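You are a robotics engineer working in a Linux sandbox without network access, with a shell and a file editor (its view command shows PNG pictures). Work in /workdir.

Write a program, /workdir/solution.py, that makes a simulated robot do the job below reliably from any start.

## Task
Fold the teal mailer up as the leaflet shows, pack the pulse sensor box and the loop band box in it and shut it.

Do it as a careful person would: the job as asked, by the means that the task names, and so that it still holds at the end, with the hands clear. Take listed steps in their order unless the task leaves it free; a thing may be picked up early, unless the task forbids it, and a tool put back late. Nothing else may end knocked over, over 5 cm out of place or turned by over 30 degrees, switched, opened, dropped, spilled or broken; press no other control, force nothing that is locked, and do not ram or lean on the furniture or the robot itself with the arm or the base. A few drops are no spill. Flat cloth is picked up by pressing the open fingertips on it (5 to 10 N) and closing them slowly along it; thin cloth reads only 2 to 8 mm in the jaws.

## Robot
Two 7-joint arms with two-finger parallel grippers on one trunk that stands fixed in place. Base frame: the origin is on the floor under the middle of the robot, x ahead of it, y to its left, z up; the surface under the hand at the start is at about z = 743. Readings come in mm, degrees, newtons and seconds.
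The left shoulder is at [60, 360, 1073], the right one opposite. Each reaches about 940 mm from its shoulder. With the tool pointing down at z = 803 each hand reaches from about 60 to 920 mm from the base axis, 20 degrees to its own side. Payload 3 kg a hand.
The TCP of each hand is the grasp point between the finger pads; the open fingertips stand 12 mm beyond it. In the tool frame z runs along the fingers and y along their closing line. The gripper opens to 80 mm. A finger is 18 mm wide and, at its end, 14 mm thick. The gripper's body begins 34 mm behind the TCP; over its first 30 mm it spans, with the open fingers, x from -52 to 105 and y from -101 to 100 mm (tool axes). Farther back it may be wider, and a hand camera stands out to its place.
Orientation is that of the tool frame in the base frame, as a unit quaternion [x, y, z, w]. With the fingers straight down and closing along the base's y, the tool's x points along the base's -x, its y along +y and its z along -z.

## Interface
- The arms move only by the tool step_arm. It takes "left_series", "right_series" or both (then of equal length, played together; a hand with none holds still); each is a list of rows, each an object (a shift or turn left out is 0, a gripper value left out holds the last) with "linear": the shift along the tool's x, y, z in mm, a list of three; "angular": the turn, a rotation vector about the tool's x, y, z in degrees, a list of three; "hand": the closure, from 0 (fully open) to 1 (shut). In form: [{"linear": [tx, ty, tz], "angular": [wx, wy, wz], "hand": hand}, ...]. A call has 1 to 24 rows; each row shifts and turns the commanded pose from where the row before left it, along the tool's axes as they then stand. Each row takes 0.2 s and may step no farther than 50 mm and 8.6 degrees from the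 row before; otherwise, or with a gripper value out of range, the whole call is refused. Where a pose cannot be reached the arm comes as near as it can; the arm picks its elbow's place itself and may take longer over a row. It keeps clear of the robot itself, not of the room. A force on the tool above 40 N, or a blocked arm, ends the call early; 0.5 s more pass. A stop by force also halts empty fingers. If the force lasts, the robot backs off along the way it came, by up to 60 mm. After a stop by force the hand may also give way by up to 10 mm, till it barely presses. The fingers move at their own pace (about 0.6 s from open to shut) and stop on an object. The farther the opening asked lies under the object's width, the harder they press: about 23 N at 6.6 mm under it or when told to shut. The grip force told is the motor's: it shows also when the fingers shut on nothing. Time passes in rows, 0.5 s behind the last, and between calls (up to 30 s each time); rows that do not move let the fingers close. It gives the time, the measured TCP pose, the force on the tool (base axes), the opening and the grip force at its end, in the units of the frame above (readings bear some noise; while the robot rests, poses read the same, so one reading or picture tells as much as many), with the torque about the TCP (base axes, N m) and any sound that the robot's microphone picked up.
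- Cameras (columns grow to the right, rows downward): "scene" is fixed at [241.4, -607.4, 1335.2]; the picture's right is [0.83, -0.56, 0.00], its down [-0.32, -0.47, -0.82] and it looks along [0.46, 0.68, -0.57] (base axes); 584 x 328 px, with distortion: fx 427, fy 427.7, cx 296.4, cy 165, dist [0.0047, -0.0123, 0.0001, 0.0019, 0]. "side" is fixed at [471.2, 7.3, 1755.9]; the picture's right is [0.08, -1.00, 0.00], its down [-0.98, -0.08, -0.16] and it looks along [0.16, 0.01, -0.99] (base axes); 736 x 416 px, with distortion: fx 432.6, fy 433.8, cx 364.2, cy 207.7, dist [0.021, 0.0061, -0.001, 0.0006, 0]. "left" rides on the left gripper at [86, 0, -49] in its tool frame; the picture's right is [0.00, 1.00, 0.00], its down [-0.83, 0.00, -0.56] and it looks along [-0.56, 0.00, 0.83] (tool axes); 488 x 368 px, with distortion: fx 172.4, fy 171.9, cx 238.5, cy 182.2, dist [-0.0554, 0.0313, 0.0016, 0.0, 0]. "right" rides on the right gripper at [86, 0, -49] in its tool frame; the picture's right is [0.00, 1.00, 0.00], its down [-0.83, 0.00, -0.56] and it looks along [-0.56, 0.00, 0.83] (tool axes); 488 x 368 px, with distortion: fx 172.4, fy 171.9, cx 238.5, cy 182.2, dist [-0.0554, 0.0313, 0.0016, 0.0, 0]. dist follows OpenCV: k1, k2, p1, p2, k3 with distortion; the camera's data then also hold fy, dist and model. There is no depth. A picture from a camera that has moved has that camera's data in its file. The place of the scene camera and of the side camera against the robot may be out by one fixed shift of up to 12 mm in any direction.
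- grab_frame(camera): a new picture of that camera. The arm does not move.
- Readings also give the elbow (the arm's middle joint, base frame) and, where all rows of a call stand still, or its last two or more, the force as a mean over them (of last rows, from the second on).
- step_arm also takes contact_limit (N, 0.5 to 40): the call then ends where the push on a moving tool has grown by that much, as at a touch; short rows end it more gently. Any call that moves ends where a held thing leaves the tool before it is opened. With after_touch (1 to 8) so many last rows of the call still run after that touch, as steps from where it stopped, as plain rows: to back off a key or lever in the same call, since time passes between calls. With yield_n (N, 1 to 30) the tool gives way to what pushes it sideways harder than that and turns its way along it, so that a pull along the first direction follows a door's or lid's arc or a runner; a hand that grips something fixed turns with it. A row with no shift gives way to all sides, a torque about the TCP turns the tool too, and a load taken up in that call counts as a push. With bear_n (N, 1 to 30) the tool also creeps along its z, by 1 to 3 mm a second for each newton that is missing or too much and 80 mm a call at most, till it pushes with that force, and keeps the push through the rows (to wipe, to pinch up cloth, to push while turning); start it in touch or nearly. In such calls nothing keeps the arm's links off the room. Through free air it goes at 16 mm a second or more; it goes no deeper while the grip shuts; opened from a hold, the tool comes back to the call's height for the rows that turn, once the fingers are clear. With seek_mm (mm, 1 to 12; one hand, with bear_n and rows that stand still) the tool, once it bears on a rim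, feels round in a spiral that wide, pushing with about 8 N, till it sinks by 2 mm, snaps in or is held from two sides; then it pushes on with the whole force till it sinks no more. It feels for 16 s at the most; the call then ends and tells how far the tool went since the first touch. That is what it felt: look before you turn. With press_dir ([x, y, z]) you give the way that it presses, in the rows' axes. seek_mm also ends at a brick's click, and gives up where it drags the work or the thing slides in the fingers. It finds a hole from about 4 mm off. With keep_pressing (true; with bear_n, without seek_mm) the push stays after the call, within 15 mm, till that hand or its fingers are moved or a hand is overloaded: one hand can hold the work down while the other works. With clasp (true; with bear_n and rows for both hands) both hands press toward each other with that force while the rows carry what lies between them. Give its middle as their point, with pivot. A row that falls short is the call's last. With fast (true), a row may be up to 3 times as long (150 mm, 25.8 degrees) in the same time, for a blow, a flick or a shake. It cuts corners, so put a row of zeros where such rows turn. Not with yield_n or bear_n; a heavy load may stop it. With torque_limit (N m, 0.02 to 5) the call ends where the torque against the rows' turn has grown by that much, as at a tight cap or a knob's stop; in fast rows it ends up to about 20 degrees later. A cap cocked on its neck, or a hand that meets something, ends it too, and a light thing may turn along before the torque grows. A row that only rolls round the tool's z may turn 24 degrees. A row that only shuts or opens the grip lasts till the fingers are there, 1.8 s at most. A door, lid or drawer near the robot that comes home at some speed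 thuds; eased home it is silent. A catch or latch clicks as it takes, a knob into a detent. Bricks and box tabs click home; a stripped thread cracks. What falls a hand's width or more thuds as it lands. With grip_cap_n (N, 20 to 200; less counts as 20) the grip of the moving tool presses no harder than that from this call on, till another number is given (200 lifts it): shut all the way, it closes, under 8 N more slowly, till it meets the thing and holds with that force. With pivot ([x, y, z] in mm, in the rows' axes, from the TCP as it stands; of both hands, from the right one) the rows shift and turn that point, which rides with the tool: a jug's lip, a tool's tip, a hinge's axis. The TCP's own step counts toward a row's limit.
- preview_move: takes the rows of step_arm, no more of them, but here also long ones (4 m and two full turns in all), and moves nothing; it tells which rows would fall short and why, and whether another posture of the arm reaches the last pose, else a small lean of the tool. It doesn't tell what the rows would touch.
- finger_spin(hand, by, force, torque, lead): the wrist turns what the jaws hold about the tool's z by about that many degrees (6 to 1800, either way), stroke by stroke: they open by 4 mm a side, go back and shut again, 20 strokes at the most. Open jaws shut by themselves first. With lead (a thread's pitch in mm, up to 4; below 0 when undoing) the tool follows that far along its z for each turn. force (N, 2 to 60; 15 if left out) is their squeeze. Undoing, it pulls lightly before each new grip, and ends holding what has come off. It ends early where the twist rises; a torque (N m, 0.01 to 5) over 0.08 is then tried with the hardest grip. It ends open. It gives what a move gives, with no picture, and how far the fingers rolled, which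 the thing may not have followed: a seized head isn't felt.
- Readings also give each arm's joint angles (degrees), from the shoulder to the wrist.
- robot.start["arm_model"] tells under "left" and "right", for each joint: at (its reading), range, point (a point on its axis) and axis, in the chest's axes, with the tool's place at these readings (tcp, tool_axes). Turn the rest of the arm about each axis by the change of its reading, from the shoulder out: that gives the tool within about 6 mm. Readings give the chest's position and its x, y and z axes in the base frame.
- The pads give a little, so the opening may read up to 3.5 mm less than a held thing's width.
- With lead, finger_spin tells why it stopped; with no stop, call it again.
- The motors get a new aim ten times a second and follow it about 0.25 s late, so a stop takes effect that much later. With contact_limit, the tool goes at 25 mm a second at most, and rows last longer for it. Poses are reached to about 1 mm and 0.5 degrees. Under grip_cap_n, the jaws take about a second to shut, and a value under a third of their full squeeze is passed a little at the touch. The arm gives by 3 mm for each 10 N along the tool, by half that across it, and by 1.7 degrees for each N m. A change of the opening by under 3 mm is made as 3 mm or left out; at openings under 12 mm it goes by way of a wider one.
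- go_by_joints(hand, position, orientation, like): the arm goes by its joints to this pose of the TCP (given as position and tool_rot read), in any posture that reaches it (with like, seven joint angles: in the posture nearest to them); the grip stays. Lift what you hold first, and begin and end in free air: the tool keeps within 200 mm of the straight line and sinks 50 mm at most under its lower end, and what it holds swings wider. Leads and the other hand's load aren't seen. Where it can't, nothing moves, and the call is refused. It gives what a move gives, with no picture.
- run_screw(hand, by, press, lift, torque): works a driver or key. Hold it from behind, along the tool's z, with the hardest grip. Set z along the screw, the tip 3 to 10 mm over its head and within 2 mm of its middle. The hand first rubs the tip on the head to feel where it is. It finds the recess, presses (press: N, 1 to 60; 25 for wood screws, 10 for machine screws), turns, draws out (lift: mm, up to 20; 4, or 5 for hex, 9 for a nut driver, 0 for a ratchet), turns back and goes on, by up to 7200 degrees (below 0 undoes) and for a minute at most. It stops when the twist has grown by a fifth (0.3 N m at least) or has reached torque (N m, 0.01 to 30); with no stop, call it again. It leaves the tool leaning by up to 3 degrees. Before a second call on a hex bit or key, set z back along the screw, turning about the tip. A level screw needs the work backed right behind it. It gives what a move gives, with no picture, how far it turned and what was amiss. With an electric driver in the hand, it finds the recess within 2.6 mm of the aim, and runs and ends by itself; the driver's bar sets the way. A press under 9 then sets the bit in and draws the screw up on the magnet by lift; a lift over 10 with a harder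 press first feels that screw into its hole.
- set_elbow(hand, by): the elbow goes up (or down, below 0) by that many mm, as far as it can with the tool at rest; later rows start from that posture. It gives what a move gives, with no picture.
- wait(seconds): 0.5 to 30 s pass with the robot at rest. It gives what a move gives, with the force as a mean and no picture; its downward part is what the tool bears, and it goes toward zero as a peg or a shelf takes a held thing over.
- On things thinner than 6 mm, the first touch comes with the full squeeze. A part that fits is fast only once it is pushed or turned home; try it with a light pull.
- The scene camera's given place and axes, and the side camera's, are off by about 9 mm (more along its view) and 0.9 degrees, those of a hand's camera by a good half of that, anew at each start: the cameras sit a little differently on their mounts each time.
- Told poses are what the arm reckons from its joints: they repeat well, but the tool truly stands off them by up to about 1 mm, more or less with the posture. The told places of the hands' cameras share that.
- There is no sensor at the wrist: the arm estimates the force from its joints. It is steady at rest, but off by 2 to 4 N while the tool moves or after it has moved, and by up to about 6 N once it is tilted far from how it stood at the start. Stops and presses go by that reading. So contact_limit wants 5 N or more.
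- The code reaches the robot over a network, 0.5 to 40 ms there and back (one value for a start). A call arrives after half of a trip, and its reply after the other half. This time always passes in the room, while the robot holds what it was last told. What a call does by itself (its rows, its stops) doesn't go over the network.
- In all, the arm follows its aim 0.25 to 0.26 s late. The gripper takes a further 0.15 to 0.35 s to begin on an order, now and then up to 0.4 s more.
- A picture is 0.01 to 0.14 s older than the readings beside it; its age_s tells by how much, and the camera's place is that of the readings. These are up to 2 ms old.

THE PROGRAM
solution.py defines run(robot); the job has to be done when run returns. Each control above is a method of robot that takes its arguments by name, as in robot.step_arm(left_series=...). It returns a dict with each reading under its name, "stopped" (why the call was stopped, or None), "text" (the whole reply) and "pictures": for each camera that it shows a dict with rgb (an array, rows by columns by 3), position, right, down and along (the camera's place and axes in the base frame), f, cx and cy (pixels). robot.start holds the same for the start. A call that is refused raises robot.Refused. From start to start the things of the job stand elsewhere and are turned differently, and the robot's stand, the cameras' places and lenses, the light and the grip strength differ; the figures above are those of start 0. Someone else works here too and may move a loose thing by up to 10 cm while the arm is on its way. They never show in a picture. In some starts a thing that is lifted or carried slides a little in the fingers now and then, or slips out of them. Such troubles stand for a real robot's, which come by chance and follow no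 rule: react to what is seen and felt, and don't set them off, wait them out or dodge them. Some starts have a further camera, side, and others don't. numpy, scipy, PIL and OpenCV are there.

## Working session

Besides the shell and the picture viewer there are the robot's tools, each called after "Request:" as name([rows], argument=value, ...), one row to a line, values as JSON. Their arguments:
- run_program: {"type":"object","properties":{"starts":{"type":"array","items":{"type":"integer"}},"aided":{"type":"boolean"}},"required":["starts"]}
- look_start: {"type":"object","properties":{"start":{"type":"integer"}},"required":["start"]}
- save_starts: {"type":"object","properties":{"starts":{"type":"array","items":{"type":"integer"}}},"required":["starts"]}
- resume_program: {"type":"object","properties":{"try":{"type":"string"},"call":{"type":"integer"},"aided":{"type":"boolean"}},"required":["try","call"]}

Start 0 reads:
clock: 0.0
left_position: [454.0, 254.0, 1071.6]
left_tool_rot: [0.0, 1.0, 0.0, 0.0]
left_force: [0.0, 0.0, 0.0]
left_wrist_torque: [0.0, 0.0, 0.0]
left_gripper_width: 79.9
left_grip_force: 0.1
left_joint angles: [6.0, -24.7, 8.5, 143.7, 4.0, 60.8, 11.7]
left_elbow: [1.1, 353.9, 1394.0]
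right_position: [500.9, -151.9, 1054.5]
right_tool_rot: [-0.002, 1.0, -0.001, 0.001]
right_force: [0.0, 0.0, 0.0]
right_wrist_torque: [0.0, 0.0, 0.0]
right_gripper_width: 79.9
right_grip_force: 0.0
right_joint angles: [19.4, -9.2, 5.8, 131.7, 1.0, 57.5, 24.3]
right_elbow: [86.0, -342.0, 1398.0]
chest position: [0.1, 0.2, 1072.9]
chest axes: [[1.0, 0.0, 0.0], [0.0, 1.0, 0.0], [0.0, 0.0, 1.0]]
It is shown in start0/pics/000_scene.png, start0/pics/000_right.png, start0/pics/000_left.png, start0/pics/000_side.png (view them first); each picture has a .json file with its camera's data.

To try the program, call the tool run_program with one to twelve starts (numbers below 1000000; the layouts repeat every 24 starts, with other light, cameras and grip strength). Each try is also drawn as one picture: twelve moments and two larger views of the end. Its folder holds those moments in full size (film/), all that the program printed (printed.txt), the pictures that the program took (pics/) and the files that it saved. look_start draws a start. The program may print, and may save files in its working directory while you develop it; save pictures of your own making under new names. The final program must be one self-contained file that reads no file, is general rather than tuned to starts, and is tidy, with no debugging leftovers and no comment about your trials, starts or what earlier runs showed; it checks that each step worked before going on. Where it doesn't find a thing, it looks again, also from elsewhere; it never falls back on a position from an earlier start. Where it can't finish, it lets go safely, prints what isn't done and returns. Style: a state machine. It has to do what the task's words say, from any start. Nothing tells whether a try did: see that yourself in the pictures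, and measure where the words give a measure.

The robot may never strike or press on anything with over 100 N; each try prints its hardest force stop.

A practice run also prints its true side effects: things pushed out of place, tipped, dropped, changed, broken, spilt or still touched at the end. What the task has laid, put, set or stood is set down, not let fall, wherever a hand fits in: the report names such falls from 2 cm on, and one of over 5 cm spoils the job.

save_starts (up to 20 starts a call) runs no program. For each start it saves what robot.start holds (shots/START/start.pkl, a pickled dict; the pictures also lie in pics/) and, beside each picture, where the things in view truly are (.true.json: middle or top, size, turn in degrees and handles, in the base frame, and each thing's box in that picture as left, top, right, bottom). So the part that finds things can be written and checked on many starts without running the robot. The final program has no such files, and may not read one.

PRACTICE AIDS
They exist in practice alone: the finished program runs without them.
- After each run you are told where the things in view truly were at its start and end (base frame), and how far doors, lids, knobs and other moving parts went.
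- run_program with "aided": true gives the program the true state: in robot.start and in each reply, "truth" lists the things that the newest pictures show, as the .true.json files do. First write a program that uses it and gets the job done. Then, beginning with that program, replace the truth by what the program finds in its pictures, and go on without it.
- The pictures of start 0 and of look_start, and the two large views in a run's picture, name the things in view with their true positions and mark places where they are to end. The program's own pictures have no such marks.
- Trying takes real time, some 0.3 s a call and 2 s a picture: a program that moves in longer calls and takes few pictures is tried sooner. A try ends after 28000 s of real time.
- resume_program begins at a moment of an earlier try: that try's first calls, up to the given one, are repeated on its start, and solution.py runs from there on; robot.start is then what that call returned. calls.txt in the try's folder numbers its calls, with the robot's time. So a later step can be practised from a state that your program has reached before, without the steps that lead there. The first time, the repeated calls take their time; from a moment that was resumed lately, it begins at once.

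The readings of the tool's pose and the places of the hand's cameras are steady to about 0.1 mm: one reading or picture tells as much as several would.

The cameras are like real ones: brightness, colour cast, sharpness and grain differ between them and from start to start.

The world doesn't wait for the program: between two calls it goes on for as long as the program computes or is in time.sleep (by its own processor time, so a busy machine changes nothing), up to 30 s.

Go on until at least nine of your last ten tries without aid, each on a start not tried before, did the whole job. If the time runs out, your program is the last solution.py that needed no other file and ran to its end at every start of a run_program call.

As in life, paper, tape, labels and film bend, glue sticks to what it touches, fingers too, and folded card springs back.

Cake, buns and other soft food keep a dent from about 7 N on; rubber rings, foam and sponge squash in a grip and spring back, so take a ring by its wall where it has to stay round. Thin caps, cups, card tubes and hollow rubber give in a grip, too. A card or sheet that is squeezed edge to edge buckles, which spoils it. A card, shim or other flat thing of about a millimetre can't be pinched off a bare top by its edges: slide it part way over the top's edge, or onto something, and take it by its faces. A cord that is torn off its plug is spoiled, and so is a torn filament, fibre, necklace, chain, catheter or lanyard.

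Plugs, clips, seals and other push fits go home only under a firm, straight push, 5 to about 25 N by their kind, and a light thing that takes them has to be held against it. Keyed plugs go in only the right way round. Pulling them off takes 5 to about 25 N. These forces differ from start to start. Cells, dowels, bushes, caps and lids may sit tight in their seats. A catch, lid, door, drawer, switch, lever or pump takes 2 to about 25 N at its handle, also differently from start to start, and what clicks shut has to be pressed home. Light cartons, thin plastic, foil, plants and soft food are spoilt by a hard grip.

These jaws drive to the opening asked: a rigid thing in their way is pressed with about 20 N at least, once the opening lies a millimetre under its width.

```bash
cd /workdir; ls -laR . | head -50; cat start0/pics/*.json; nproc; free -g
```

```text
.:
total 16
drwxr-xr-x  4 agent agent 4096 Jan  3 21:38 .
drwxr-xr-x 22 root  root  4096 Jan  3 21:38 ..
drwxr-xr-x  2 agent agent 4096 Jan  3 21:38 pics
drwxr-xr-x  3 agent agent 4096 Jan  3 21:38 start0

./pics:
total 8
drwxr-xr-x 2 agent agent 4096 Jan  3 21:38 .
drwxr-xr-x 4 agent agent 4096 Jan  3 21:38 ..

./start0:
total 12
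drwxr-xr-x 3 agent agent 4096 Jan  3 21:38 .
drwxr-xr-x 4 agent agent 4096 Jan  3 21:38 ..
drwxr-xr-x 2 agent agent 4096 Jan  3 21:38 pics

./start0/pics:
total 1224
drwxr-xr-x 2 agent agent   4096 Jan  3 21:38 .
drwxr-xr-x 3 agent agent   4096 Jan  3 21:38 ..
-rw-r--r-- 1 agent agent    266 Jan  1  1970 000_left.json
-rw-r--r-- 1 agent agent 277424 Jan  1  1970 000_left.png
-rw-r--r-- 1 agent agent    270 Jan  1  1970 000_right.json
-rw-r--r-- 1 agent agent 279590 Jan  1  1970 000_right.png
-rw-r--r-- 1 agent agent    274 Jan  1  1970 000_scene.json
-rw-r--r-- 1 agent agent 295130 Jan  1  1970 000_scene.png
-rw-r--r-- 1 agent agent    270 Jan  1  1970 000_side.json
-rw-r--r-- 1 agent agent 364589 Jan  1  1970 000_side.png
{"position": [368.3, 254.0, 1120.2], "right": [0.001, 1.0, 0.0002], "down": [0.828, -0.0009, 0.5607], "along": [0.5607, -0.0005, -0.828], "f": 172.4, "cx": 238.5, "cy": 182.2, "fy": 171.9, "dist": [-0.0554, 0.0313, 0.0016, 0.0, 0], "model": "radial", "age_s": 0.031}{"position": [414.6, -152.7, 1103.4], "right": [-0.0025, 1.0, -0.0011], "down": [0.8273, 0.0028, 0.5618], "along": [0.5618, 0.0004, -0.8273], "f": 172.4, "cx": 238.5, "cy": 182.2, "fy": 171.9, "dist": [-0.0554, 0.0313, 0.0016, 0.0, 0], "model": "radial", "age_s": 0.043}{"position": [241.4, -607.4, 1335.2], "right": [0.8258, -0.564, 0.0], "down": [-0.3221, -0.4717, -0.8208], "along": [0.4629, 0.6778, -0.5712], "f": 427.0, "cx": 296.4, "cy": 165.0, "fy": 427.7, "dist": [0.0047, -0.0123, 0.0001, 0.0019, 0], "model": "radial", "age_s": 0.111}{"position": [471.2, 7.3, 1755.9], "right": [0.0787, -0.9969, 0.0], "down": [-0.9844, -0.0777, -0.1576], "along": [0.1571, 0.0124, -0.9875], "f": 432.6, "cx": 364.2, "cy": 207.7, "fy": 433.8, "dist": [0.021, 0.0061, -0.001, 0.0006, 0], "model": "radial", "age_s":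 0.113}2
               total        used        free      shared  buff/cache   available
Mem:               3           0           3           0           0           3
Swap:              0           0           0
```

View /workdir/start0/pics/000_scene.png

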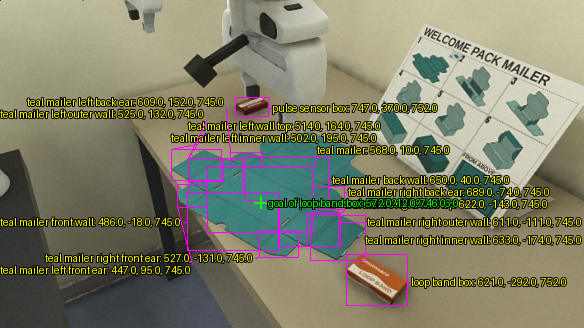

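View /workdir/start0/pics/000_side.png

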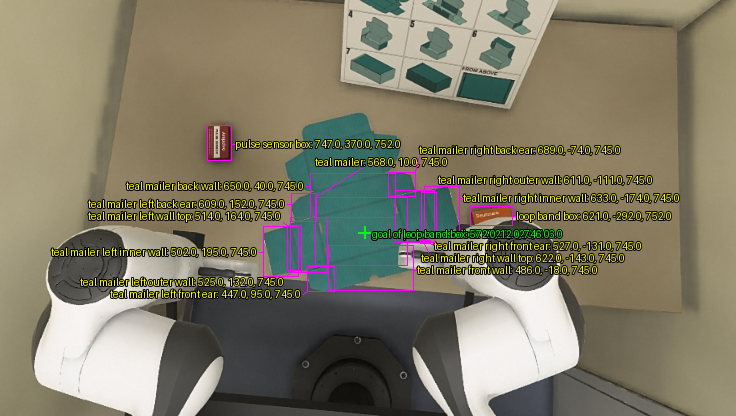

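View /workdir/start0/pics/000_left.png

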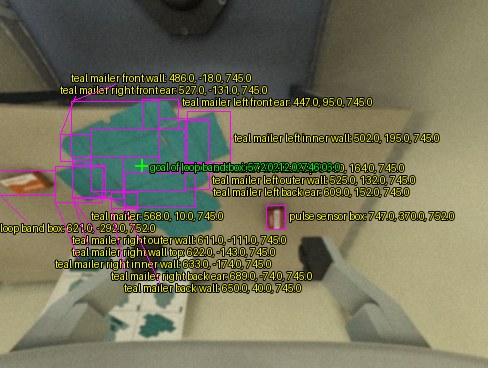

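View /workdir/start0/pics/000_right.png

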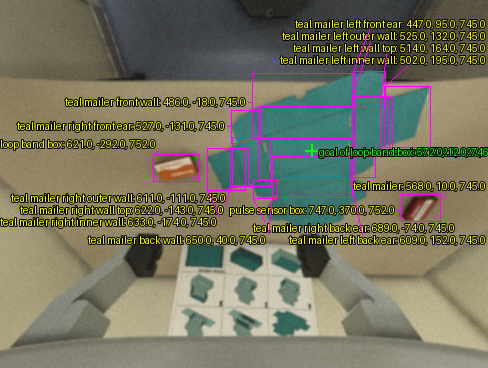

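Request:
save_starts(starts=[0,1,2,3,4,5,6,7,8,9,10,11])

```text
shots/0: start.pkl, pics/000_scene.true.json, pics/000_right.true.json, pics/000_left.true.json, pics/000_side.true.json
shots/1: start.pkl, pics/000_scene.true.json, pics/000_right.true.json, pics/000_left.true.json, pics/000_side.true.json
shots/2: start.pkl, pics/000_scene.true.json, pics/000_right.true.json, pics/000_left.true.json, pics/000_side.true.json
shots/3: start.pkl, pics/000_scene.true.json, pics/000_right.true.json, pics/000_left.true.json, pics/000_side.true.json
shots/4: start.pkl, pics/000_scene.true.json, pics/000_right.true.json, pics/000_left.true.json, pics/000_side.true.json
shots/5: start.pkl, pics/000_scene.true.json, pics/000_right.true.json, pics/000_left.true.json, pics/000_side.true.json
shots/6: start.pkl, pics/000_scene.true.json, pics/000_right.true.json, pics/000_left.true.json, pics/000_side.true.json
shots/7: start.pkl, pics/000_scene.true.json, pics/000_right.true.json, pics/000_left.true.json, pics/000_side.true.json
shots/8: start.pkl, pics/000_scene.true.json, pics/000_right.true.json, pics/000_left.true.json, pics/000_side.true.json
shots/9: start.pkl, pics/000_scene.true.json, pics/000_right.true.json, pics/000_left.true.json, pics/000_side.true.json
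shots/10: start.pkl, pics/000_scene.true.json, pics/000_right.true.json, pics/000_left.true.json, pics/000_side.true.json
shots/11: start.pkl, pics/000_scene.true.json, pics/000_right.true.json, pics/000_left.true.json, pics/000_side.true.json
```

```bash
cd /workdir; ls -R shots/0; python3 -c "
import json,pickle
d=json.load(open('shots/0/pics/000_side.true.json'))
print(type(d))
for e in (d if isinstance(d,list) else d.items()): print(e)
s=pickle.load(open('shots/0/start.pkl','rb'))
for k,v in s.items():
    if k!='pictures': print(k,':',v)
for c,p in s['pictures'].items():
    print(c,{k:(v if k!='rgb' else v.shape) for k,v in p.items()})
"; python3 --version; pip list 2>/dev/null
```

```text
shots/0:
pics
start.pkl

shots/0/pics:
000_left.json
000_left.png
000_left.true.json
000_right.json
000_right.png
000_right.true.json
000_scene.json
000_scene.png
000_scene.true.json
000_side.json
000_side.png
000_side.true.json
<class 'dict'>
('time_s', 0.0)
('things', [{'name': 'teal mailer', 'centre': [568.0, 10.0, 745.0], 'size': [196.0, 113.0, 3.0], 'yaw': -70.0, 'tilt': 0, 'foot_top_z': [743.0, 746.0], 'box': [315, 197, 407, 265]}, {'name': 'pulse sensor box', 'centre': [747.0, 370.0, 752.0], 'size': [80.0, 50.0, 18.0], 'yaw': -172.0, 'tilt': 0, 'foot_top_z': [743.0, 761.0], 'box': [207, 125, 231, 160]}, {'name': 'teal mailer inside', 'top': [572.0, 12.0, 746.0], 'size': [152.0, 86.0], 'yaw': -70.0}, {'name': 'loop band box', 'centre': [621.0, -292.0, 752.0], 'size': [90.0, 48.0, 17.0], 'yaw': -76.0, 'tilt': 0, 'foot_top_z': [743.0, 760.0], 'box': [470, 206, 512, 225]}, {'name': 'teal mailer right front ear', 'centre': [527.0, -131.0, 745.0], 'handles': [[537.0, -148.0, 745.0]], 'moves': 'turns', 'axis': [-0.94, -0.33, 0.0], 'pivot': [517.0, -108.0, 745.0], 'now': -0.0, 'shut_open':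 [90.0, 0.0], 'box': [420, 240, 430, 243]}, {'name': 'teal mailer right outer wall', 'centre': [611.0, -111.0, 745.0], 'moves': 'turns', 'axis': [-0.94, -0.33, 0.0], 'pivot': [601.0, -82.0, 745.0], 'now': -0.0, 'shut_open': [90.0, 0.0], 'box': [395, 190, 434, 242]}, {'name': 'teal mailer right wall top', 'centre': [622.0, -143.0, 745.0], 'moves': 'turns', 'axis': [-0.94, -0.33, 0.0], 'pivot': [621.0, -140.0, 745.0], 'now': 0.0, 'shut_open': [90.0, 0.0], 'box': [421, 192, 436, 236]}, {'name': 'teal mailer left inner wall', 'centre': [502.0, 195.0, 745.0], 'handles': [[495.0, 216.0, 745.0]], 'moves': 'turns', 'axis': [0.94, 0.33, 0.0], 'pivot': [512.0, 167.0, 745.0], 'now': 0.0, 'shut_open': [90.0, 0.0], 'box': [263, 226, 298, 276]}, {'name': 'teal mailer right inner wall', 'centre': [633.0, -174.0, 745.0], 'handles': [[641.0, -195.0, 745.0]], 'moves': 'turns', 'axis': [-0.94, -0.33, 0.0], 'pivot': [623.0, -146.0, 745.0], 'now': 0.0, 'shut_open': [90.0, 0.0], 'box': [424, 186, 459, 235]}, {'name': 'teal mailer front wall', 'centre': [486.0, -18.0, 745.0], 'moves': 'turns', 'axis': [-0.33, 0.94, 0.0], 'pivot': [515.0, -8.0, 745.0], 'now': 0.0, 'shut_open': [90.0, 0.0], 'box': [328, 245, 413, 290]}, {'name': 'teal mailer left wall top', 'centre': [514.0, 164.0, 745.0], 'moves': 'turns', 'axis': [0.94, 0.33, 0.0], 'pivot': [515.0, 161.0, 745.0], 'now': 0.0, 'shut_open': [90.0, 0.0], 'box': [287, 225, 301, 270]}, {'name': 'teal mailer left outer wall', 'centre': [525.0, 132.0, 745.0], 'moves': 'turns', 'axis': [0.94, 0.33, 0.0], 'pivot': [535.0, 103.0, 745.0], 'now': -0.0, 'shut_open': [90.0, 0.0], 'box': [290, 217, 327, 272]}, {'name': 'teal mailer left front ear', 'centre': [447.0, 95.0, 745.0], 'handles': [[444.0, 115.0, 745.0]], 'moves': 'turns', 'axis': [0.94, 0.33, 0.0],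 'pivot': [454.0, 71.0, 745.0], 'now': -0.0, 'shut_open': [90.0, 0.0], 'box': [307, 266, 334, 291]}, {'name': 'teal mailer right back ear', 'centre': [689.0, -74.0, 745.0], 'handles': [[692.0, -94.0, 745.0]], 'moves': 'turns', 'axis': [-0.94, -0.33, 0.0], 'pivot': [682.0, -50.0, 745.0], 'now': 0.0, 'shut_open': [90.0, 0.0], 'box': [388, 172, 415, 196]}, {'name': 'teal mailer left back ear', 'centre': [609.0, 152.0, 745.0], 'handles': [[598.0, 169.0, 745.0]], 'moves': 'turns', 'axis': [0.94, 0.33, 0.0], 'pivot': [619.0, 129.0, 745.0], 'now': 0.0, 'shut_open': [90.0, 0.0], 'box': [291, 193, 316, 221]}, {'name': 'teal mailer back wall', 'centre': [650.0, 40.0, 745.0], 'moves': 'turns', 'axis': [0.33, -0.94, 0.0], 'pivot': [621.0, 29.0, 745.0], 'now': -0.0, 'shut_open': [90.0, 0.0], 'box': [310, 173, 395, 217]}])
stopped : None
text : clock: 0.0
left_position: [454.0, 254.0, 1071.6]
left_tool_rot: [0.0, 1.0, 0.0, 0.0]
left_force: [0.0, 0.0, 0.0]
left_wrist_torque: [0.0, 0.0, 0.0]
left_gripper_width: 79.9
left_grip_force: 0.1
left_joint angles: [6.0, -24.7, 8.5, 143.7, 4.0, 60.8, 11.7]
left_elbow: [1.1, 353.9, 1394.0]
right_position: [500.9, -151.9, 1054.5]
right_tool_rot: [-0.002, 1.0, -0.001, 0.001]
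right_force: [0.0, 0.0, 0.0]
right_wrist_torque: [0.0, 0.0, 0.0]
right_gripper_width: 79.9
right_grip_force: 0.0
right_joint angles: [19.4, -9.2, 5.8, 131.7, 1.0, 57.5, 24.3]
right_elbow: [86.0, -342.0, 1398.0]
chest position: [0.1, 0.2, 1072.9]
chest axes: [[1.0, 0.0, 0.0], [0.0, 1.0, 0.0], [0.0, 0.0, 1.0]]
clock : 0.0
left_position : [454.0, 254.0, 1071.6]
left_tool_rot : [0.0, 1.0, 0.0, 0.0]
left_force : [0.0, 0.0, 0.0]
left_wrist_torque : [0.0, 0.0, 0.0]
left_gripper_width : 79.9
left_grip_force : 0.1
left_joint angles : [6.0, -24.7, 8.5, 143.7, 4.0, 60.8, 11.7]
left_elbow : [1.1, 353.9, 1394.0]
right_position : [500.9, -151.9, 1054.5]
right_tool_rot : [-0.002, 1.0, -0.001, 0.001]
right_force : [0.0, 0.0, 0.0]
right_wrist_torque : [0.0, 0.0, 0.0]
right_gripper_width : 79.9
right_grip_force : 0.0
right_joint angles : [19.4, -9.2, 5.8, 131.7, 1.0, 57.5, 24.3]
right_elbow : [86.0, -342.0, 1398.0]
chest position : [0.1, 0.2, 1072.9]
chest axes : [[1.0, 0.0, 0.0], [0.0, 1.0, 0.0], [0.0, 0.0, 1.0]]
arm_model : {'left': {'at': [5.98, -24.66, 8.49, 143.71, 4.04, 60.75, 11.72], 'range': [[-164.0, 164.0], [-99.0, 99.0], [-164.0, 164.0], [6.0, 174.0], [-164.0, 164.0], [-33.0, 179.0], [-209.0, 119.0]], 'point': [[60.0, 360.0, 0.0], [60.0, 360.0, 0.0], [-71.1, 373.7, 287.2], [1.3, 353.9, 321.2], [367.6, 272.0, 205.5], [367.6, 272.0, 205.5], [453.8, 254.1, 98.6]], 'axis': [[0.0, 0.0, -1.0], [0.1041, 0.9946, 0.0], [0.415, -0.0434, -0.9088], [0.2364, 0.9697, 0.0616], [-0.8545, 0.1773, 0.4883], [0.2032, 0.9791, 0.0], [-0.0004, 0.0, 1.0]], 'slides': [False, False, False, False, False, False, False], 'tcp': [453.9, 254.1, -1.4], 'tool_axes': [[-1.0, 0.0, -0.0004], [0.0, 1.0, 0.0], [0.0004, 0.0, -1.0]]}, 'right': {'at': [19.37, -9.21, 5.76, 131.67, 0.98, 57.45, 24.34], 'range': [[-164.0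, 164.0], [-99.0, 99.0], [-164.0, 164.0], [6.0, 174.0], [-164.0, 164.0], [-33.0, 179.0], [-209.0, 119.0]], 'point': [[60.0, -360.0, 0.0], [60.0, -360.0, 0.0], [12.3, -376.8, 311.9], [86.0, -342.1, 325.1], [420.5, -188.2, 188.3], [420.5, -188.2, 188.3], [500.7, -151.8, 81.4]], 'axis': [[0.0, 0.0, 1.0], [-0.3316, 0.9434, 0.0], [-0.1509, -0.0531, 0.9871], [-0.4233, 0.9058, -0.016], [0.7677, 0.3493, -0.5373], [-0.4151, 0.9098, -0.0017], [0.0014, -0.0012, -1.0]], 'slides': [False, False, False, False, False, False, False], 'tcp': [500.8, -151.9, -18.6], 'tool_axes': [[-1.0, -0.0032, -0.0014], [-0.0032, 1.0, -0.0012], [0.0014, -0.0012, -1.0]]}}
scene {'position': array([ 241.4, -607.4, 1335.2]), 'right': array([ 0.8258, -0.564 ,  0.    ]), 'down': array([-0.3221, -0.4717, -0.8208]), 'along': array([ 0.4629,  0.6778, -0.5712]), 'f': 427.0, 'cx': 296.4, 'cy': 165.0, 'fy': 427.7, 'dist': array([ 0.0047, -0.0123,  0.0001,  0.0019,  0.    ]), 'model': 'radial', 'age_s': 0.111, 'rgb': (328, 584, 3)}
right {'position': array([ 414.6, -152.7, 1103.4]), 'right': array([-0.0025,  1.    , -0.0011]), 'down': array([0.8273, 0.0028, 0.5618]), 'along': array([ 5.618e-01,  4.000e-04, -8.273e-01]), 'f': 172.4, 'cx': 238.5, 'cy': 182.2, 'fy': 171.9, 'dist': array([-0.0554,  0.0313,  0.0016,  0.    ,  0.    ]), 'model': 'radial', 'age_s': 0.043, 'rgb': (368, 488, 3)}
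left {'position': array([ 368.3,  254. , 1120.2]), 'right': array([1.e-03, 1.e+00, 2.e-04]), 'down': array([ 0.828 , -0.0009,  0.5607]), 'along': array([ 5.607e-01, -5.000e-04, -8.280e-01]), 'f': 172.4, 'cx': 238.5, 'cy': 182.2, 'fy': 171.9, 'dist': array([-0.0554,  0.0313,  0.0016,  0.    ,  0.    ]), 'model': 'radial', 'age_s': 0.031, 'rgb': (368, 488, 3)}
side {'position': array([ 471.2,    7.3, 1755.9]), 'right': array([ 0.0787, -0.9969,  0.    ]), 'down': array([-0.9844, -0.0777, -0.1576]), 'along': array([ 0.1571,  0.0124, -0.9875]), 'f': 432.6, 'cx': 364.2, 'cy': 207.7, 'fy': 433.8, 'dist': array([ 0.021 ,  0.0061, -0.001 ,  0.0006,  0.    ]), 'model': 'radial', 'age_s': 0.113, 'rgb': (416, 736, 3)}
Python 3.13.15
```

Request:
save_starts(starts=[12,13,14,15,16,17,18,19,20,21,22,23])

```text
shots/12: start.pkl, pics/000_scene.true.json, pics/000_right.true.json, pics/000_left.true.json, pics/000_side.true.json
shots/13: start.pkl, pics/000_scene.true.json, pics/000_right.true.json, pics/000_left.true.json, pics/000_side.true.json
shots/14: start.pkl, pics/000_scene.true.json, pics/000_right.true.json, pics/000_left.true.json, pics/000_side.true.json
shots/15: start.pkl, pics/000_scene.true.json, pics/000_right.true.json, pics/000_left.true.json, pics/000_side.true.json
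shots/16: start.pkl, pics/000_scene.true.json, pics/000_right.true.json, pics/000_left.true.json, pics/000_side.true.json
shots/17: start.pkl, pics/000_scene.true.json, pics/000_right.true.json, pics/000_left.true.json, pics/000_side.true.json
shots/18: start.pkl, pics/000_scene.true.json, pics/000_right.true.json, pics/000_left.true.json, pics/000_side.true.json
shots/19: start.pkl, pics/000_scene.true.json, pics/000_right.true.json, pics/000_left.true.json, pics/000_side.true.json
shots/20: start.pkl, pics/000_scene.true.json, pics/000_right.true.json, pics/000_left.true.json, pics/000_side.true.json
shots/21: start.pkl, pics/000_scene.true.json, pics/000_right.true.json, pics/000_left.true.json, pics/000_side.true.json
shots/22: start.pkl, pics/000_scene.true.json, pics/000_right.true.json, pics/000_left.true.json, pics/000_side.true.json
shots/23: start.pkl, pics/000_scene.true.json, pics/000_right.true.json, pics/000_left.true.json, pics/000_side.true.json
```

```bash
cd /workdir; mkdir -p dev view; cat > dev/sum.py <<'E'
import json,pickle,glob,numpy as np
for s in range(24):
    T={}
    for f in glob.glob(f'shots/{s}/pics/*.true.json'):
        for t in json.load(open(f))['things']: T[t['name']]=t
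    st=pickle.load(open(f'shots/{s}/start.pkl','rb'))
    print(s,list(st['pictures']),st['left_position'],st['right_position'],st['chest position'])
    for n,t in T.items():
        if 'moves' not in t: print('   ',n,{k:v for k,v in t.items() if k not in('name','box')})
    print('    ',len(T))
    if s==0: print(list(T))
E
python3 dev/sum.py; python3 -c "import numpy,scipy,cv2,PIL;print(numpy.__version__,scipy.__version__,cv2.__version__,PIL.__version__)"; python3 -c "import matplotlib"; python3 -c "import mujoco"
```

```text
0 ['scene', 'right', 'left', 'side'] [454.0, 254.0, 1071.6] [500.9, -151.9, 1054.5] [0.1, 0.2, 1072.9]
    teal mailer {'centre': [568.0, 10.0, 745.0], 'size': [196.0, 113.0, 3.0], 'yaw': -70.0, 'tilt': 0, 'foot_top_z': [743.0, 746.0]}
    pulse sensor box {'centre': [747.0, 370.0, 752.0], 'size': [80.0, 50.0, 18.0], 'yaw': -172.0, 'tilt': 0, 'foot_top_z': [743.0, 761.0]}
    teal mailer inside {'top': [572.0, 12.0, 746.0], 'size': [152.0, 86.0], 'yaw': -70.0}
    loop band box {'centre': [621.0, -292.0, 752.0], 'size': [90.0, 48.0, 17.0], 'yaw': -76.0, 'tilt': 0, 'foot_top_z': [743.0, 760.0]}
     16
['teal mailer', 'pulse sensor box', 'teal mailer inside', 'loop band box', 'teal mailer right front ear', 'teal mailer right outer wall', 'teal mailer right wall top', 'teal mailer left inner wall', 'teal mailer right inner wall', 'teal mailer front wall', 'teal mailer left wall top', 'teal mailer left outer wall', 'teal mailer left front ear', 'teal mailer right back ear', 'teal mailer left back ear', 'teal mailer back wall']
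1 ['scene', 'right', 'left', 'side'] [611.1, 242.8, 1050.7] [506.9, -206.8, 1058.4] [-0.0, 0.0, 1072.9]
    teal mailer {'centre': [687.0, -41.0, 746.0], 'size': [196.0, 113.0, 3.0], 'yaw': 126.0, 'tilt': 0, 'foot_top_z': [744.0, 747.0]}
    pulse sensor box {'centre': [689.0, 348.0, 753.0], 'size': [80.0, 50.0, 18.0], 'yaw': 80.0, 'tilt': 0, 'foot_top_z': [744.0, 762.0]}
    teal mailer inside {'top': [684.0, -43.0, 747.0], 'size': [152.0, 86.0], 'yaw': 126.0}
    loop band box {'centre': [747.0, -370.0, 753.0], 'size': [90.0, 48.0, 17.0], 'yaw': 163.0, 'tilt': 0, 'foot_top_z': [744.0, 761.0]}
     16
2 ['scene', 'right', 'left', 'side'] [517.5, 373.1, 1007.7] [539.5, -132.8, 988.7] [-0.0, -0.1, 1073.0]
    teal mailer {'centre': [672.0, 129.0, 744.0], 'size': [196.0, 113.0, 3.0], 'yaw': -40.0, 'tilt': 0, 'foot_top_z': [742.0, 745.0]}
    pulse sensor box {'centre': [625.0, 399.0, 751.0], 'size': [80.0, 50.0, 18.0], 'yaw': -140.0, 'tilt': 0, 'foot_top_z': [742.0, 760.0]}
    teal mailer inside {'top': [675.0, 132.0, 745.0], 'size': [152.0, 86.0], 'yaw': -40.0}
    loop band box {'centre': [626.0, -236.0, 751.0], 'size': [90.0, 48.0, 17.0], 'yaw': 19.0, 'tilt': 0, 'foot_top_z': [742.0, 759.0]}
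     16
3 ['scene', 'right', 'left', 'side'] [562.1, 195.7, 1056.4] [570.5, -219.5, 971.9] [0.1, -0.0, 1072.9]
    teal mailer {'centre': [576.0, 43.0, 737.0], 'size': [196.0, 113.0, 3.0], 'yaw': -98.0, 'tilt': 0, 'foot_top_z': [736.0, 739.0]}
    pulse sensor box {'centre': [730.0, 322.0, 745.0], 'size': [80.0, 50.0, 18.0], 'yaw': -10.0, 'tilt': 0, 'foot_top_z': [736.0, 754.0]}
    teal mailer inside {'top': [580.0, 42.0, 739.0], 'size': [152.0, 86.0], 'yaw': -98.0}
    loop band box {'centre': [712.0, -381.0, 744.0], 'size': [90.0, 48.0, 17.0], 'yaw': -139.0, 'tilt': 0, 'foot_top_z': [736.0, 753.0]}
     16
4 ['scene', 'right', 'left', 'side'] [526.4, 213.4, 974.7] [518.1, -217.8, 1020.2] [0.1, -0.2, 1072.9]
    teal mailer {'centre': [632.0, 12.0, 740.0], 'size': [196.0, 113.0, 3.0], 'yaw': -169.0, 'tilt': 0, 'foot_top_z': [739.0, 742.0]}
    pulse sensor box {'centre': [602.0, 291.0, 748.0], 'size': [80.0, 50.0, 18.0], 'yaw': 21.0, 'tilt': 0, 'foot_top_z': [739.0, 757.0]}
    teal mailer inside {'top': [633.0, 8.0, 742.0], 'size': [152.0, 86.0], 'yaw': -169.0}
    loop band box {'centre': [477.0, -304.0, 747.0], 'size': [90.0, 48.0, 17.0], 'yaw': 57.0, 'tilt': 0, 'foot_top_z': [739.0, 756.0]}
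     16
5 ['scene', 'right', 'left', 'side'] [570.4, 256.8, 1047.1] [630.9, -192.8, 991.8] [0.1, -0.0, 1072.9]
    teal mailer {'centre': [583.0, 68.0, 743.0], 'size': [196.0, 113.0, 3.0], 'yaw': -68.0, 'tilt': 0, 'foot_top_z': [741.0, 744.0]}
    pulse sensor box {'centre': [666.0, 312.0, 750.0], 'size': [80.0, 50.0, 18.0], 'yaw': -150.0, 'tilt': 0, 'foot_top_z': [741.0, 759.0]}
    teal mailer inside {'top': [586.0, 70.0, 744.0], 'size': [152.0, 86.0], 'yaw': -68.0}
    loop band box {'centre': [699.0, -267.0, 750.0], 'size': [90.0, 48.0, 17.0], 'yaw': 103.0, 'tilt': 0, 'foot_top_z': [741.0, 758.0]}
     16
6 ['scene', 'right', 'left', 'side'] [522.1, 154.0, 1013.0] [529.2, -210.7, 1022.7] [-0.1, 0.1, 1072.8]
    teal mailer {'centre': [609.0, -23.0, 743.0], 'size': [196.0, 113.0, 3.0], 'yaw': -121.0, 'tilt': 0, 'foot_top_z': [741.0, 744.0]}
    pulse sensor box {'centre': [713.0, 236.0, 750.0], 'size': [80.0, 50.0, 18.0], 'yaw': -155.0, 'tilt': 0, 'foot_top_z': [741.0, 759.0]}
    teal mailer inside {'top': [612.0, -25.0, 744.0], 'size': [152.0, 86.0], 'yaw': -121.0}
    loop band box {'centre': [668.0, -309.0, 750.0], 'size': [90.0, 48.0, 17.0], 'yaw': 39.0, 'tilt': 0, 'foot_top_z': [741.0, 758.0]}
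     16
7 ['scene', 'right', 'left', 'side'] [485.5, 294.5, 1049.4] [638.6, -105.2, 1088.0] [-0.0, -0.1, 1073.1]
    teal mailer {'centre': [657.0, 140.0, 748.0], 'size': [196.0, 113.0, 3.0], 'yaw': -40.0, 'tilt': 0, 'foot_top_z': [747.0, 750.0]}
    pulse sensor box {'centre': [625.0, 448.0, 756.0], 'size': [80.0, 50.0, 18.0], 'yaw': 25.0, 'tilt': 0, 'foot_top_z': [747.0, 765.0]}
    teal mailer inside {'top': [659.0, 144.0, 750.0], 'size': [152.0, 86.0], 'yaw': -40.0}
    loop band box {'centre': [651.0, -141.0, 755.0], 'size': [90.0, 48.0, 17.0], 'yaw': 116.0, 'tilt': 0, 'foot_top_z': [747.0, 764.0]}
     16
8 ['scene', 'right', 'left', 'side'] [505.5, 288.2, 1021.1] [558.5, -225.3, 994.0] [0.1, -0.1, 1073.1]
    teal mailer {'centre': [593.0, 76.0, 732.0], 'size': [196.0, 113.0, 3.0], 'yaw': -63.0, 'tilt': 0, 'foot_top_z': [731.0, 734.0]}
    pulse sensor box {'centre': [659.0, 379.0, 740.0], 'size': [80.0, 50.0, 18.0], 'yaw': -84.0, 'tilt': 0, 'foot_top_z': [731.0, 749.0]}
    teal mailer inside {'top': [596.0, 77.0, 734.0], 'size': [152.0, 86.0], 'yaw': -63.0}
    loop band box {'centre': [650.0, -317.0, 739.0], 'size': [90.0, 48.0, 17.0], 'yaw': -118.0, 'tilt': 0, 'foot_top_z': [731.0, 748.0]}
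     16
9 ['scene', 'right', 'left', 'side'] [588.9, 335.6, 1059.7] [671.3, -194.5, 970.3] [-0.1, -0.0, 1073.1]
    teal mailer {'centre': [577.0, 28.0, 734.0], 'size': [196.0, 113.0, 3.0], 'yaw': -53.0, 'tilt': 0, 'foot_top_z': [732.0, 735.0]}
    pulse sensor box {'centre': [680.0, 380.0, 741.0], 'size': [80.0, 50.0, 18.0], 'yaw': 101.0, 'tilt': 0, 'foot_top_z': [732.0, 750.0]}
    teal mailer inside {'top': [580.0, 31.0, 735.0], 'size': [152.0, 86.0], 'yaw': -53.0}
    loop band box {'centre': [616.0, -254.0, 741.0], 'size': [90.0, 48.0, 17.0], 'yaw': 117.0, 'tilt': 0, 'foot_top_z': [732.0, 749.0]}
     16
10 ['scene', 'right', 'left', 'side'] [614.4, 288.3, 1002.7] [556.0, -308.1, 1051.8] [0.1, 0.1, 1072.9]
    teal mailer {'centre': [575.0, -24.0, 749.0], 'size': [196.0, 113.0, 3.0], 'yaw': -103.0, 'tilt': 0, 'foot_top_z': [747.0, 750.0]}
    pulse sensor box {'centre': [593.0, 317.0, 756.0], 'size': [80.0, 50.0, 18.0], 'yaw': -113.0, 'tilt': 0, 'foot_top_z': [747.0, 765.0]}
    teal mailer inside {'top': [579.0, -25.0, 750.0], 'size': [152.0, 86.0], 'yaw': -103.0}
    loop band box {'centre': [664.0, -333.0, 756.0], 'size': [90.0, 48.0, 17.0], 'yaw': 97.0, 'tilt': 0, 'foot_top_z': [747.0, 764.0]}
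     16
11 ['scene', 'right', 'left', 'side'] [493.3, 274.4, 997.5] [634.8, -243.7, 1002.7] [0.1, 0.1, 1073.2]
    teal mailer {'centre': [584.0, 38.0, 733.0], 'size': [196.0, 113.0, 3.0], 'yaw': -91.0, 'tilt': 0, 'foot_top_z': [732.0, 735.0]}
    pulse sensor box {'centre': [731.0, 289.0, 741.0], 'size': [80.0, 50.0, 18.0], 'yaw': -118.0, 'tilt': 0, 'foot_top_z': [732.0, 750.0]}
    teal mailer inside {'top': [588.0, 38.0, 735.0], 'size': [152.0, 86.0], 'yaw': -91.0}
    loop band box {'centre': [602.0, -280.0, 740.0], 'size': [90.0, 48.0, 17.0], 'yaw': 21.0, 'tilt': 0, 'foot_top_z': [732.0, 749.0]}
     16
12 ['scene', 'right', 'left', 'side'] [506.6, 150.6, 1043.1] [586.8, -338.3, 998.1] [0.1, 0.1, 1073.1]
    teal mailer {'centre': [642.0, -112.0, 736.0], 'size': [196.0, 113.0, 3.0], 'yaw': -10.0, 'tilt': 0, 'foot_top_z': [734.0, 737.0]}
    pulse sensor box {'centre': [695.0, 257.0, 743.0], 'size': [80.0, 50.0, 18.0], 'yaw': 115.0, 'tilt': 0, 'foot_top_z': [734.0, 752.0]}
    teal mailer inside {'top': [642.0, -108.0, 737.0], 'size': [152.0, 86.0], 'yaw': -10.0}
    loop band box {'centre': [662.0, -365.0, 743.0], 'size': [90.0, 48.0, 17.0], 'yaw': -122.0, 'tilt': 0, 'foot_top_z': [734.0, 751.0]}
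     16
13 ['scene', 'right', 'left', 'side'] [478.9, 76.2, 992.5] [520.0, -383.0, 1008.8] [-0.1, -0.0, 1073.0]
    teal mailer {'centre': [559.0, -62.0, 745.0], 'size': [196.0, 113.0, 3.0], 'yaw': -101.0, 'tilt': 0, 'foot_top_z': [744.0, 747.0]}
    pulse sensor box {'centre': [538.0, 252.0, 753.0], 'size': [80.0, 50.0, 18.0], 'yaw': 110.0, 'tilt': 0, 'foot_top_z': [744.0, 762.0]}
    teal mailer inside {'top': [563.0, -63.0, 747.0], 'size': [152.0, 86.0], 'yaw': -101.0}
    loop band box {'centre': [609.0, -478.0, 752.0], 'size': [90.0, 48.0, 17.0], 'yaw': -20.0, 'tilt': 0, 'foot_top_z': [744.0, 761.0]}
     16
14 ['scene', 'right', 'left', 'side'] [520.9, 342.3, 1072.2] [669.9, -169.3, 1014.8] [0.0, 0.1, 1072.9]
    teal mailer {'centre': [578.0, 133.0, 734.0], 'size': [196.0, 113.0, 3.0], 'yaw': -133.0, 'tilt': 0, 'foot_top_z': [732.0, 735.0]}
    pulse sensor box {'centre': [663.0, 414.0, 741.0], 'size': [80.0, 50.0, 18.0], 'yaw': -5.0, 'tilt': 0, 'foot_top_z': [732.0, 750.0]}
    teal mailer inside {'top': [581.0, 130.0, 735.0], 'size': [152.0, 86.0], 'yaw': -133.0}
    loop band box {'centre': [759.0, -359.0, 741.0], 'size': [90.0, 48.0, 17.0], 'yaw': 57.0, 'tilt': 0, 'foot_top_z': [732.0, 749.0]}
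     16
15 ['scene', 'right', 'left', 'side'] [340.1, 672.2, 972.5] [494.0, -194.5, 981.0] [0.0, -0.0, 1072.9]
    teal mailer {'centre': [619.0, 23.0, 742.0], 'size': [196.0, 113.0, 3.0], 'yaw': -40.0, 'tilt': 0, 'foot_top_z': [741.0, 744.0]}
    pulse sensor box {'centre': [781.0, 443.0, 750.0], 'size': [80.0, 50.0, 18.0], 'yaw': 15.0, 'tilt': 0, 'foot_top_z': [741.0, 759.0]}
    teal mailer inside {'top': [621.0, 26.0, 744.0], 'size': [152.0, 86.0], 'yaw': -40.0}
    loop band box {'centre': [552.0, -230.0, 749.0], 'size': [90.0, 48.0, 17.0], 'yaw': 108.0, 'tilt': 0, 'foot_top_z': [741.0, 758.0]}
     16
16 ['scene', 'right', 'left', 'side'] [557.0, 272.8, 998.9] [594.9, -262.7, 1071.1] [-0.1, -0.0, 1073.0]
    teal mailer {'centre': [561.0, 7.0, 737.0], 'size': [196.0, 113.0, 3.0], 'yaw': -122.0, 'tilt': 0, 'foot_top_z': [735.0, 738.0]}
    pulse sensor box {'centre': [617.0, 318.0, 744.0], 'size': [80.0, 50.0, 18.0], 'yaw': 132.0, 'tilt': 0, 'foot_top_z': [735.0, 753.0]}
    teal mailer inside {'top': [564.0, 5.0, 738.0], 'size': [152.0, 86.0], 'yaw': -122.0}
    loop band box {'centre': [611.0, -268.0, 744.0], 'size': [90.0, 48.0, 17.0], 'yaw': -62.0, 'tilt': 0, 'foot_top_z': [735.0, 752.0]}
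     16
17 ['scene', 'right', 'left', 'side'] [628.0, 295.4, 1059.7] [557.7, -161.0, 1074.2] [0.0, 0.0, 1073.0]
    teal mailer {'centre': [615.0, 31.0, 739.0], 'size': [196.0, 113.0, 3.0], 'yaw': -33.0, 'tilt': 0, 'foot_top_z': [738.0, 741.0]}
    pulse sensor box {'centre': [581.0, 336.0, 747.0], 'size': [80.0, 50.0, 18.0], 'yaw': -52.0, 'tilt': 0, 'foot_top_z': [738.0, 756.0]}
    teal mailer inside {'top': [617.0, 35.0, 741.0], 'size': [152.0, 86.0], 'yaw': -33.0}
    loop band box {'centre': [582.0, -351.0, 746.0], 'size': [90.0, 48.0, 17.0], 'yaw': 94.0, 'tilt': 0, 'foot_top_z': [738.0, 755.0]}
     16
18 ['scene', 'right', 'left', 'side'] [536.7, 354.1, 995.9] [508.2, -143.4, 1019.1] [0.0, 0.1, 1072.9]
    teal mailer {'centre': [595.0, 47.0, 742.0], 'size': [196.0, 113.0, 3.0], 'yaw': -69.0, 'tilt': 0, 'foot_top_z': [741.0, 744.0]}
    pulse sensor box {'centre': [749.0, 393.0, 750.0], 'size': [80.0, 50.0, 18.0], 'yaw': -70.0, 'tilt': 0, 'foot_top_z': [741.0, 759.0]}
    teal mailer inside {'top': [599.0, 48.0, 744.0], 'size': [152.0, 86.0], 'yaw': -69.0}
    loop band box {'centre': [685.0, -249.0, 749.0], 'size': [90.0, 48.0, 17.0], 'yaw': -127.0, 'tilt': 0, 'foot_top_z': [741.0, 758.0]}
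     16
19 ['scene', 'right', 'left', 'side'] [488.7, 252.6, 1020.2] [492.3, -242.5, 1028.3] [-0.1, -0.1, 1073.1]
    teal mailer {'centre': [642.0, 18.0, 740.0], 'size': [196.0, 113.0, 3.0], 'yaw': -168.0, 'tilt': 0, 'foot_top_z': [738.0, 741.0]}
    pulse sensor box {'centre': [686.0, 291.0, 747.0], 'size': [80.0, 50.0, 18.0], 'yaw': 79.0, 'tilt': 0, 'foot_top_z': [738.0, 756.0]}
    teal mailer inside {'top': [642.0, 14.0, 741.0], 'size': [152.0, 86.0], 'yaw': -168.0}
    loop band box {'centre': [543.0, -333.0, 747.0], 'size': [90.0, 48.0, 17.0], 'yaw': -40.0, 'tilt': 0, 'foot_top_z': [738.0, 755.0]}
     16
20 ['scene', 'right', 'left', 'side'] [437.5, 543.6, 1004.6] [214.1, -626.9, 1088.5] [0.1, -0.0, 1073.0]
    teal mailer {'centre': [670.0, -267.0, 750.0], 'size': [196.0, 113.0, 3.0], 'yaw': 49.0, 'tilt': 0, 'foot_top_z': [748.0, 751.0]}
    pulse sensor box {'centre': [869.0, 203.0, 757.0], 'size': [80.0, 50.0, 18.0], 'yaw': -118.0, 'tilt': 0, 'foot_top_z': [748.0, 766.0]}
    teal mailer inside {'top': [667.0, -264.0, 751.0], 'size': [152.0, 86.0], 'yaw': 49.0}
    loop band box {'centre': [705.0, -504.0, 757.0], 'size': [90.0, 48.0, 17.0], 'yaw': 58.0, 'tilt': 0, 'foot_top_z': [748.0, 765.0]}
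     4
21 ['scene', 'right', 'left', 'side'] [552.3, 380.3, 1001.5] [565.1, -113.8, 1015.8] [-0.1, 0.2, 1073.0]
    teal mailer {'centre': [649.0, 62.0, 740.0], 'size': [196.0, 113.0, 3.0], 'yaw': -28.0, 'tilt': 0, 'foot_top_z': [738.0, 741.0]}
    pulse sensor box {'centre': [794.0, 453.0, 747.0], 'size': [80.0, 50.0, 18.0], 'yaw': 66.0, 'tilt': 0, 'foot_top_z': [738.0, 756.0]}
    teal mailer inside {'top': [651.0, 65.0, 741.0], 'size': [152.0, 86.0], 'yaw': -28.0}
    loop band box {'centre': [638.0, -261.0, 747.0], 'size': [90.0, 48.0, 17.0], 'yaw': -108.0, 'tilt': 0, 'foot_top_z': [738.0, 755.0]}
     16
22 ['scene', 'right', 'left', 'side'] [507.3, 160.4, 1031.1] [460.0, -252.4, 1047.6] [-0.2, -0.0, 1072.9]
    teal mailer {'centre': [619.0, 19.0, 750.0], 'size': [196.0, 113.0, 3.0], 'yaw': -61.0, 'tilt': 0, 'foot_top_z': [748.0, 751.0]}
    pulse sensor box {'centre': [666.0, 286.0, 757.0], 'size': [80.0, 50.0, 18.0], 'yaw': 117.0, 'tilt': 0, 'foot_top_z': [748.0, 766.0]}
    teal mailer inside {'top': [622.0, 21.0, 751.0], 'size': [152.0, 86.0], 'yaw': -61.0}
    loop band box {'centre': [585.0, -398.0, 757.0], 'size': [90.0, 48.0, 17.0], 'yaw': 117.0, 'tilt': 0, 'foot_top_z': [748.0, 765.0]}
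     16
23 ['scene', 'right', 'left', 'side'] [606.2, 323.4, 1061.2] [479.9, -73.1, 1016.2] [0.1, -0.0, 1073.0]
    teal mailer {'centre': [631.0, 111.0, 734.0], 'size': [196.0, 113.0, 3.0], 'yaw': -48.0, 'tilt': 0, 'foot_top_z': [732.0, 735.0]}
    pulse sensor box {'centre': [722.0, 504.0, 741.0], 'size': [80.0, 50.0, 18.0], 'yaw': -132.0, 'tilt': 0, 'foot_top_z': [732.0, 750.0]}
    teal mailer inside {'top': [634.0, 114.0, 735.0], 'size': [152.0, 86.0], 'yaw': -48.0}
    loop band box {'centre': [712.0, -241.0, 741.0], 'size': [90.0, 48.0, 17.0], 'yaw': 19.0, 'tilt': 0, 'foot_top_z': [732.0, 749.0]}
     16
2.3.5 1.16.1 4.12.0 12.3.0Traceback (most recent call last):
  File "<string>", line 1, in <module>
    import matplotlib
ModuleNotFoundError: No module named 'matplotlib'
```

```bash
cd /workdir; python3 -c "import mujoco; print(mujoco.__version__)"; cat > dev/mont.py <<'E'
import pickle,numpy as np,cv2,sys
for cam in ['side','scene']:
  for part in range(2):
    ims=[]
    for s in range(part*12,part*12+12):
        st=pickle.load(open(f'shots/{s}/start.pkl','rb'))
        im=st['pictures'][cam]['rgb'][...,::-1].copy()
        if part==0 and s<3: print(im.shape)
        im=cv2.resize(im,(584,330))
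        cv2.putText(im,str(s),(5,25),0,0.8,(0,0,255),2)
        ims.append(im)
    cv2.imwrite(f'view/{cam}_{part}.png',np.vstack([np.hstack(ims[i*3:i*3+3]) for i in range(4)]))
E
python3 dev/mont.py
```

```text
3.10.0
(416, 736, 3)
(416, 736, 3)
(416, 736, 3)
(328, 584, 3)
(328, 584, 3)
(328, 584, 3)
```

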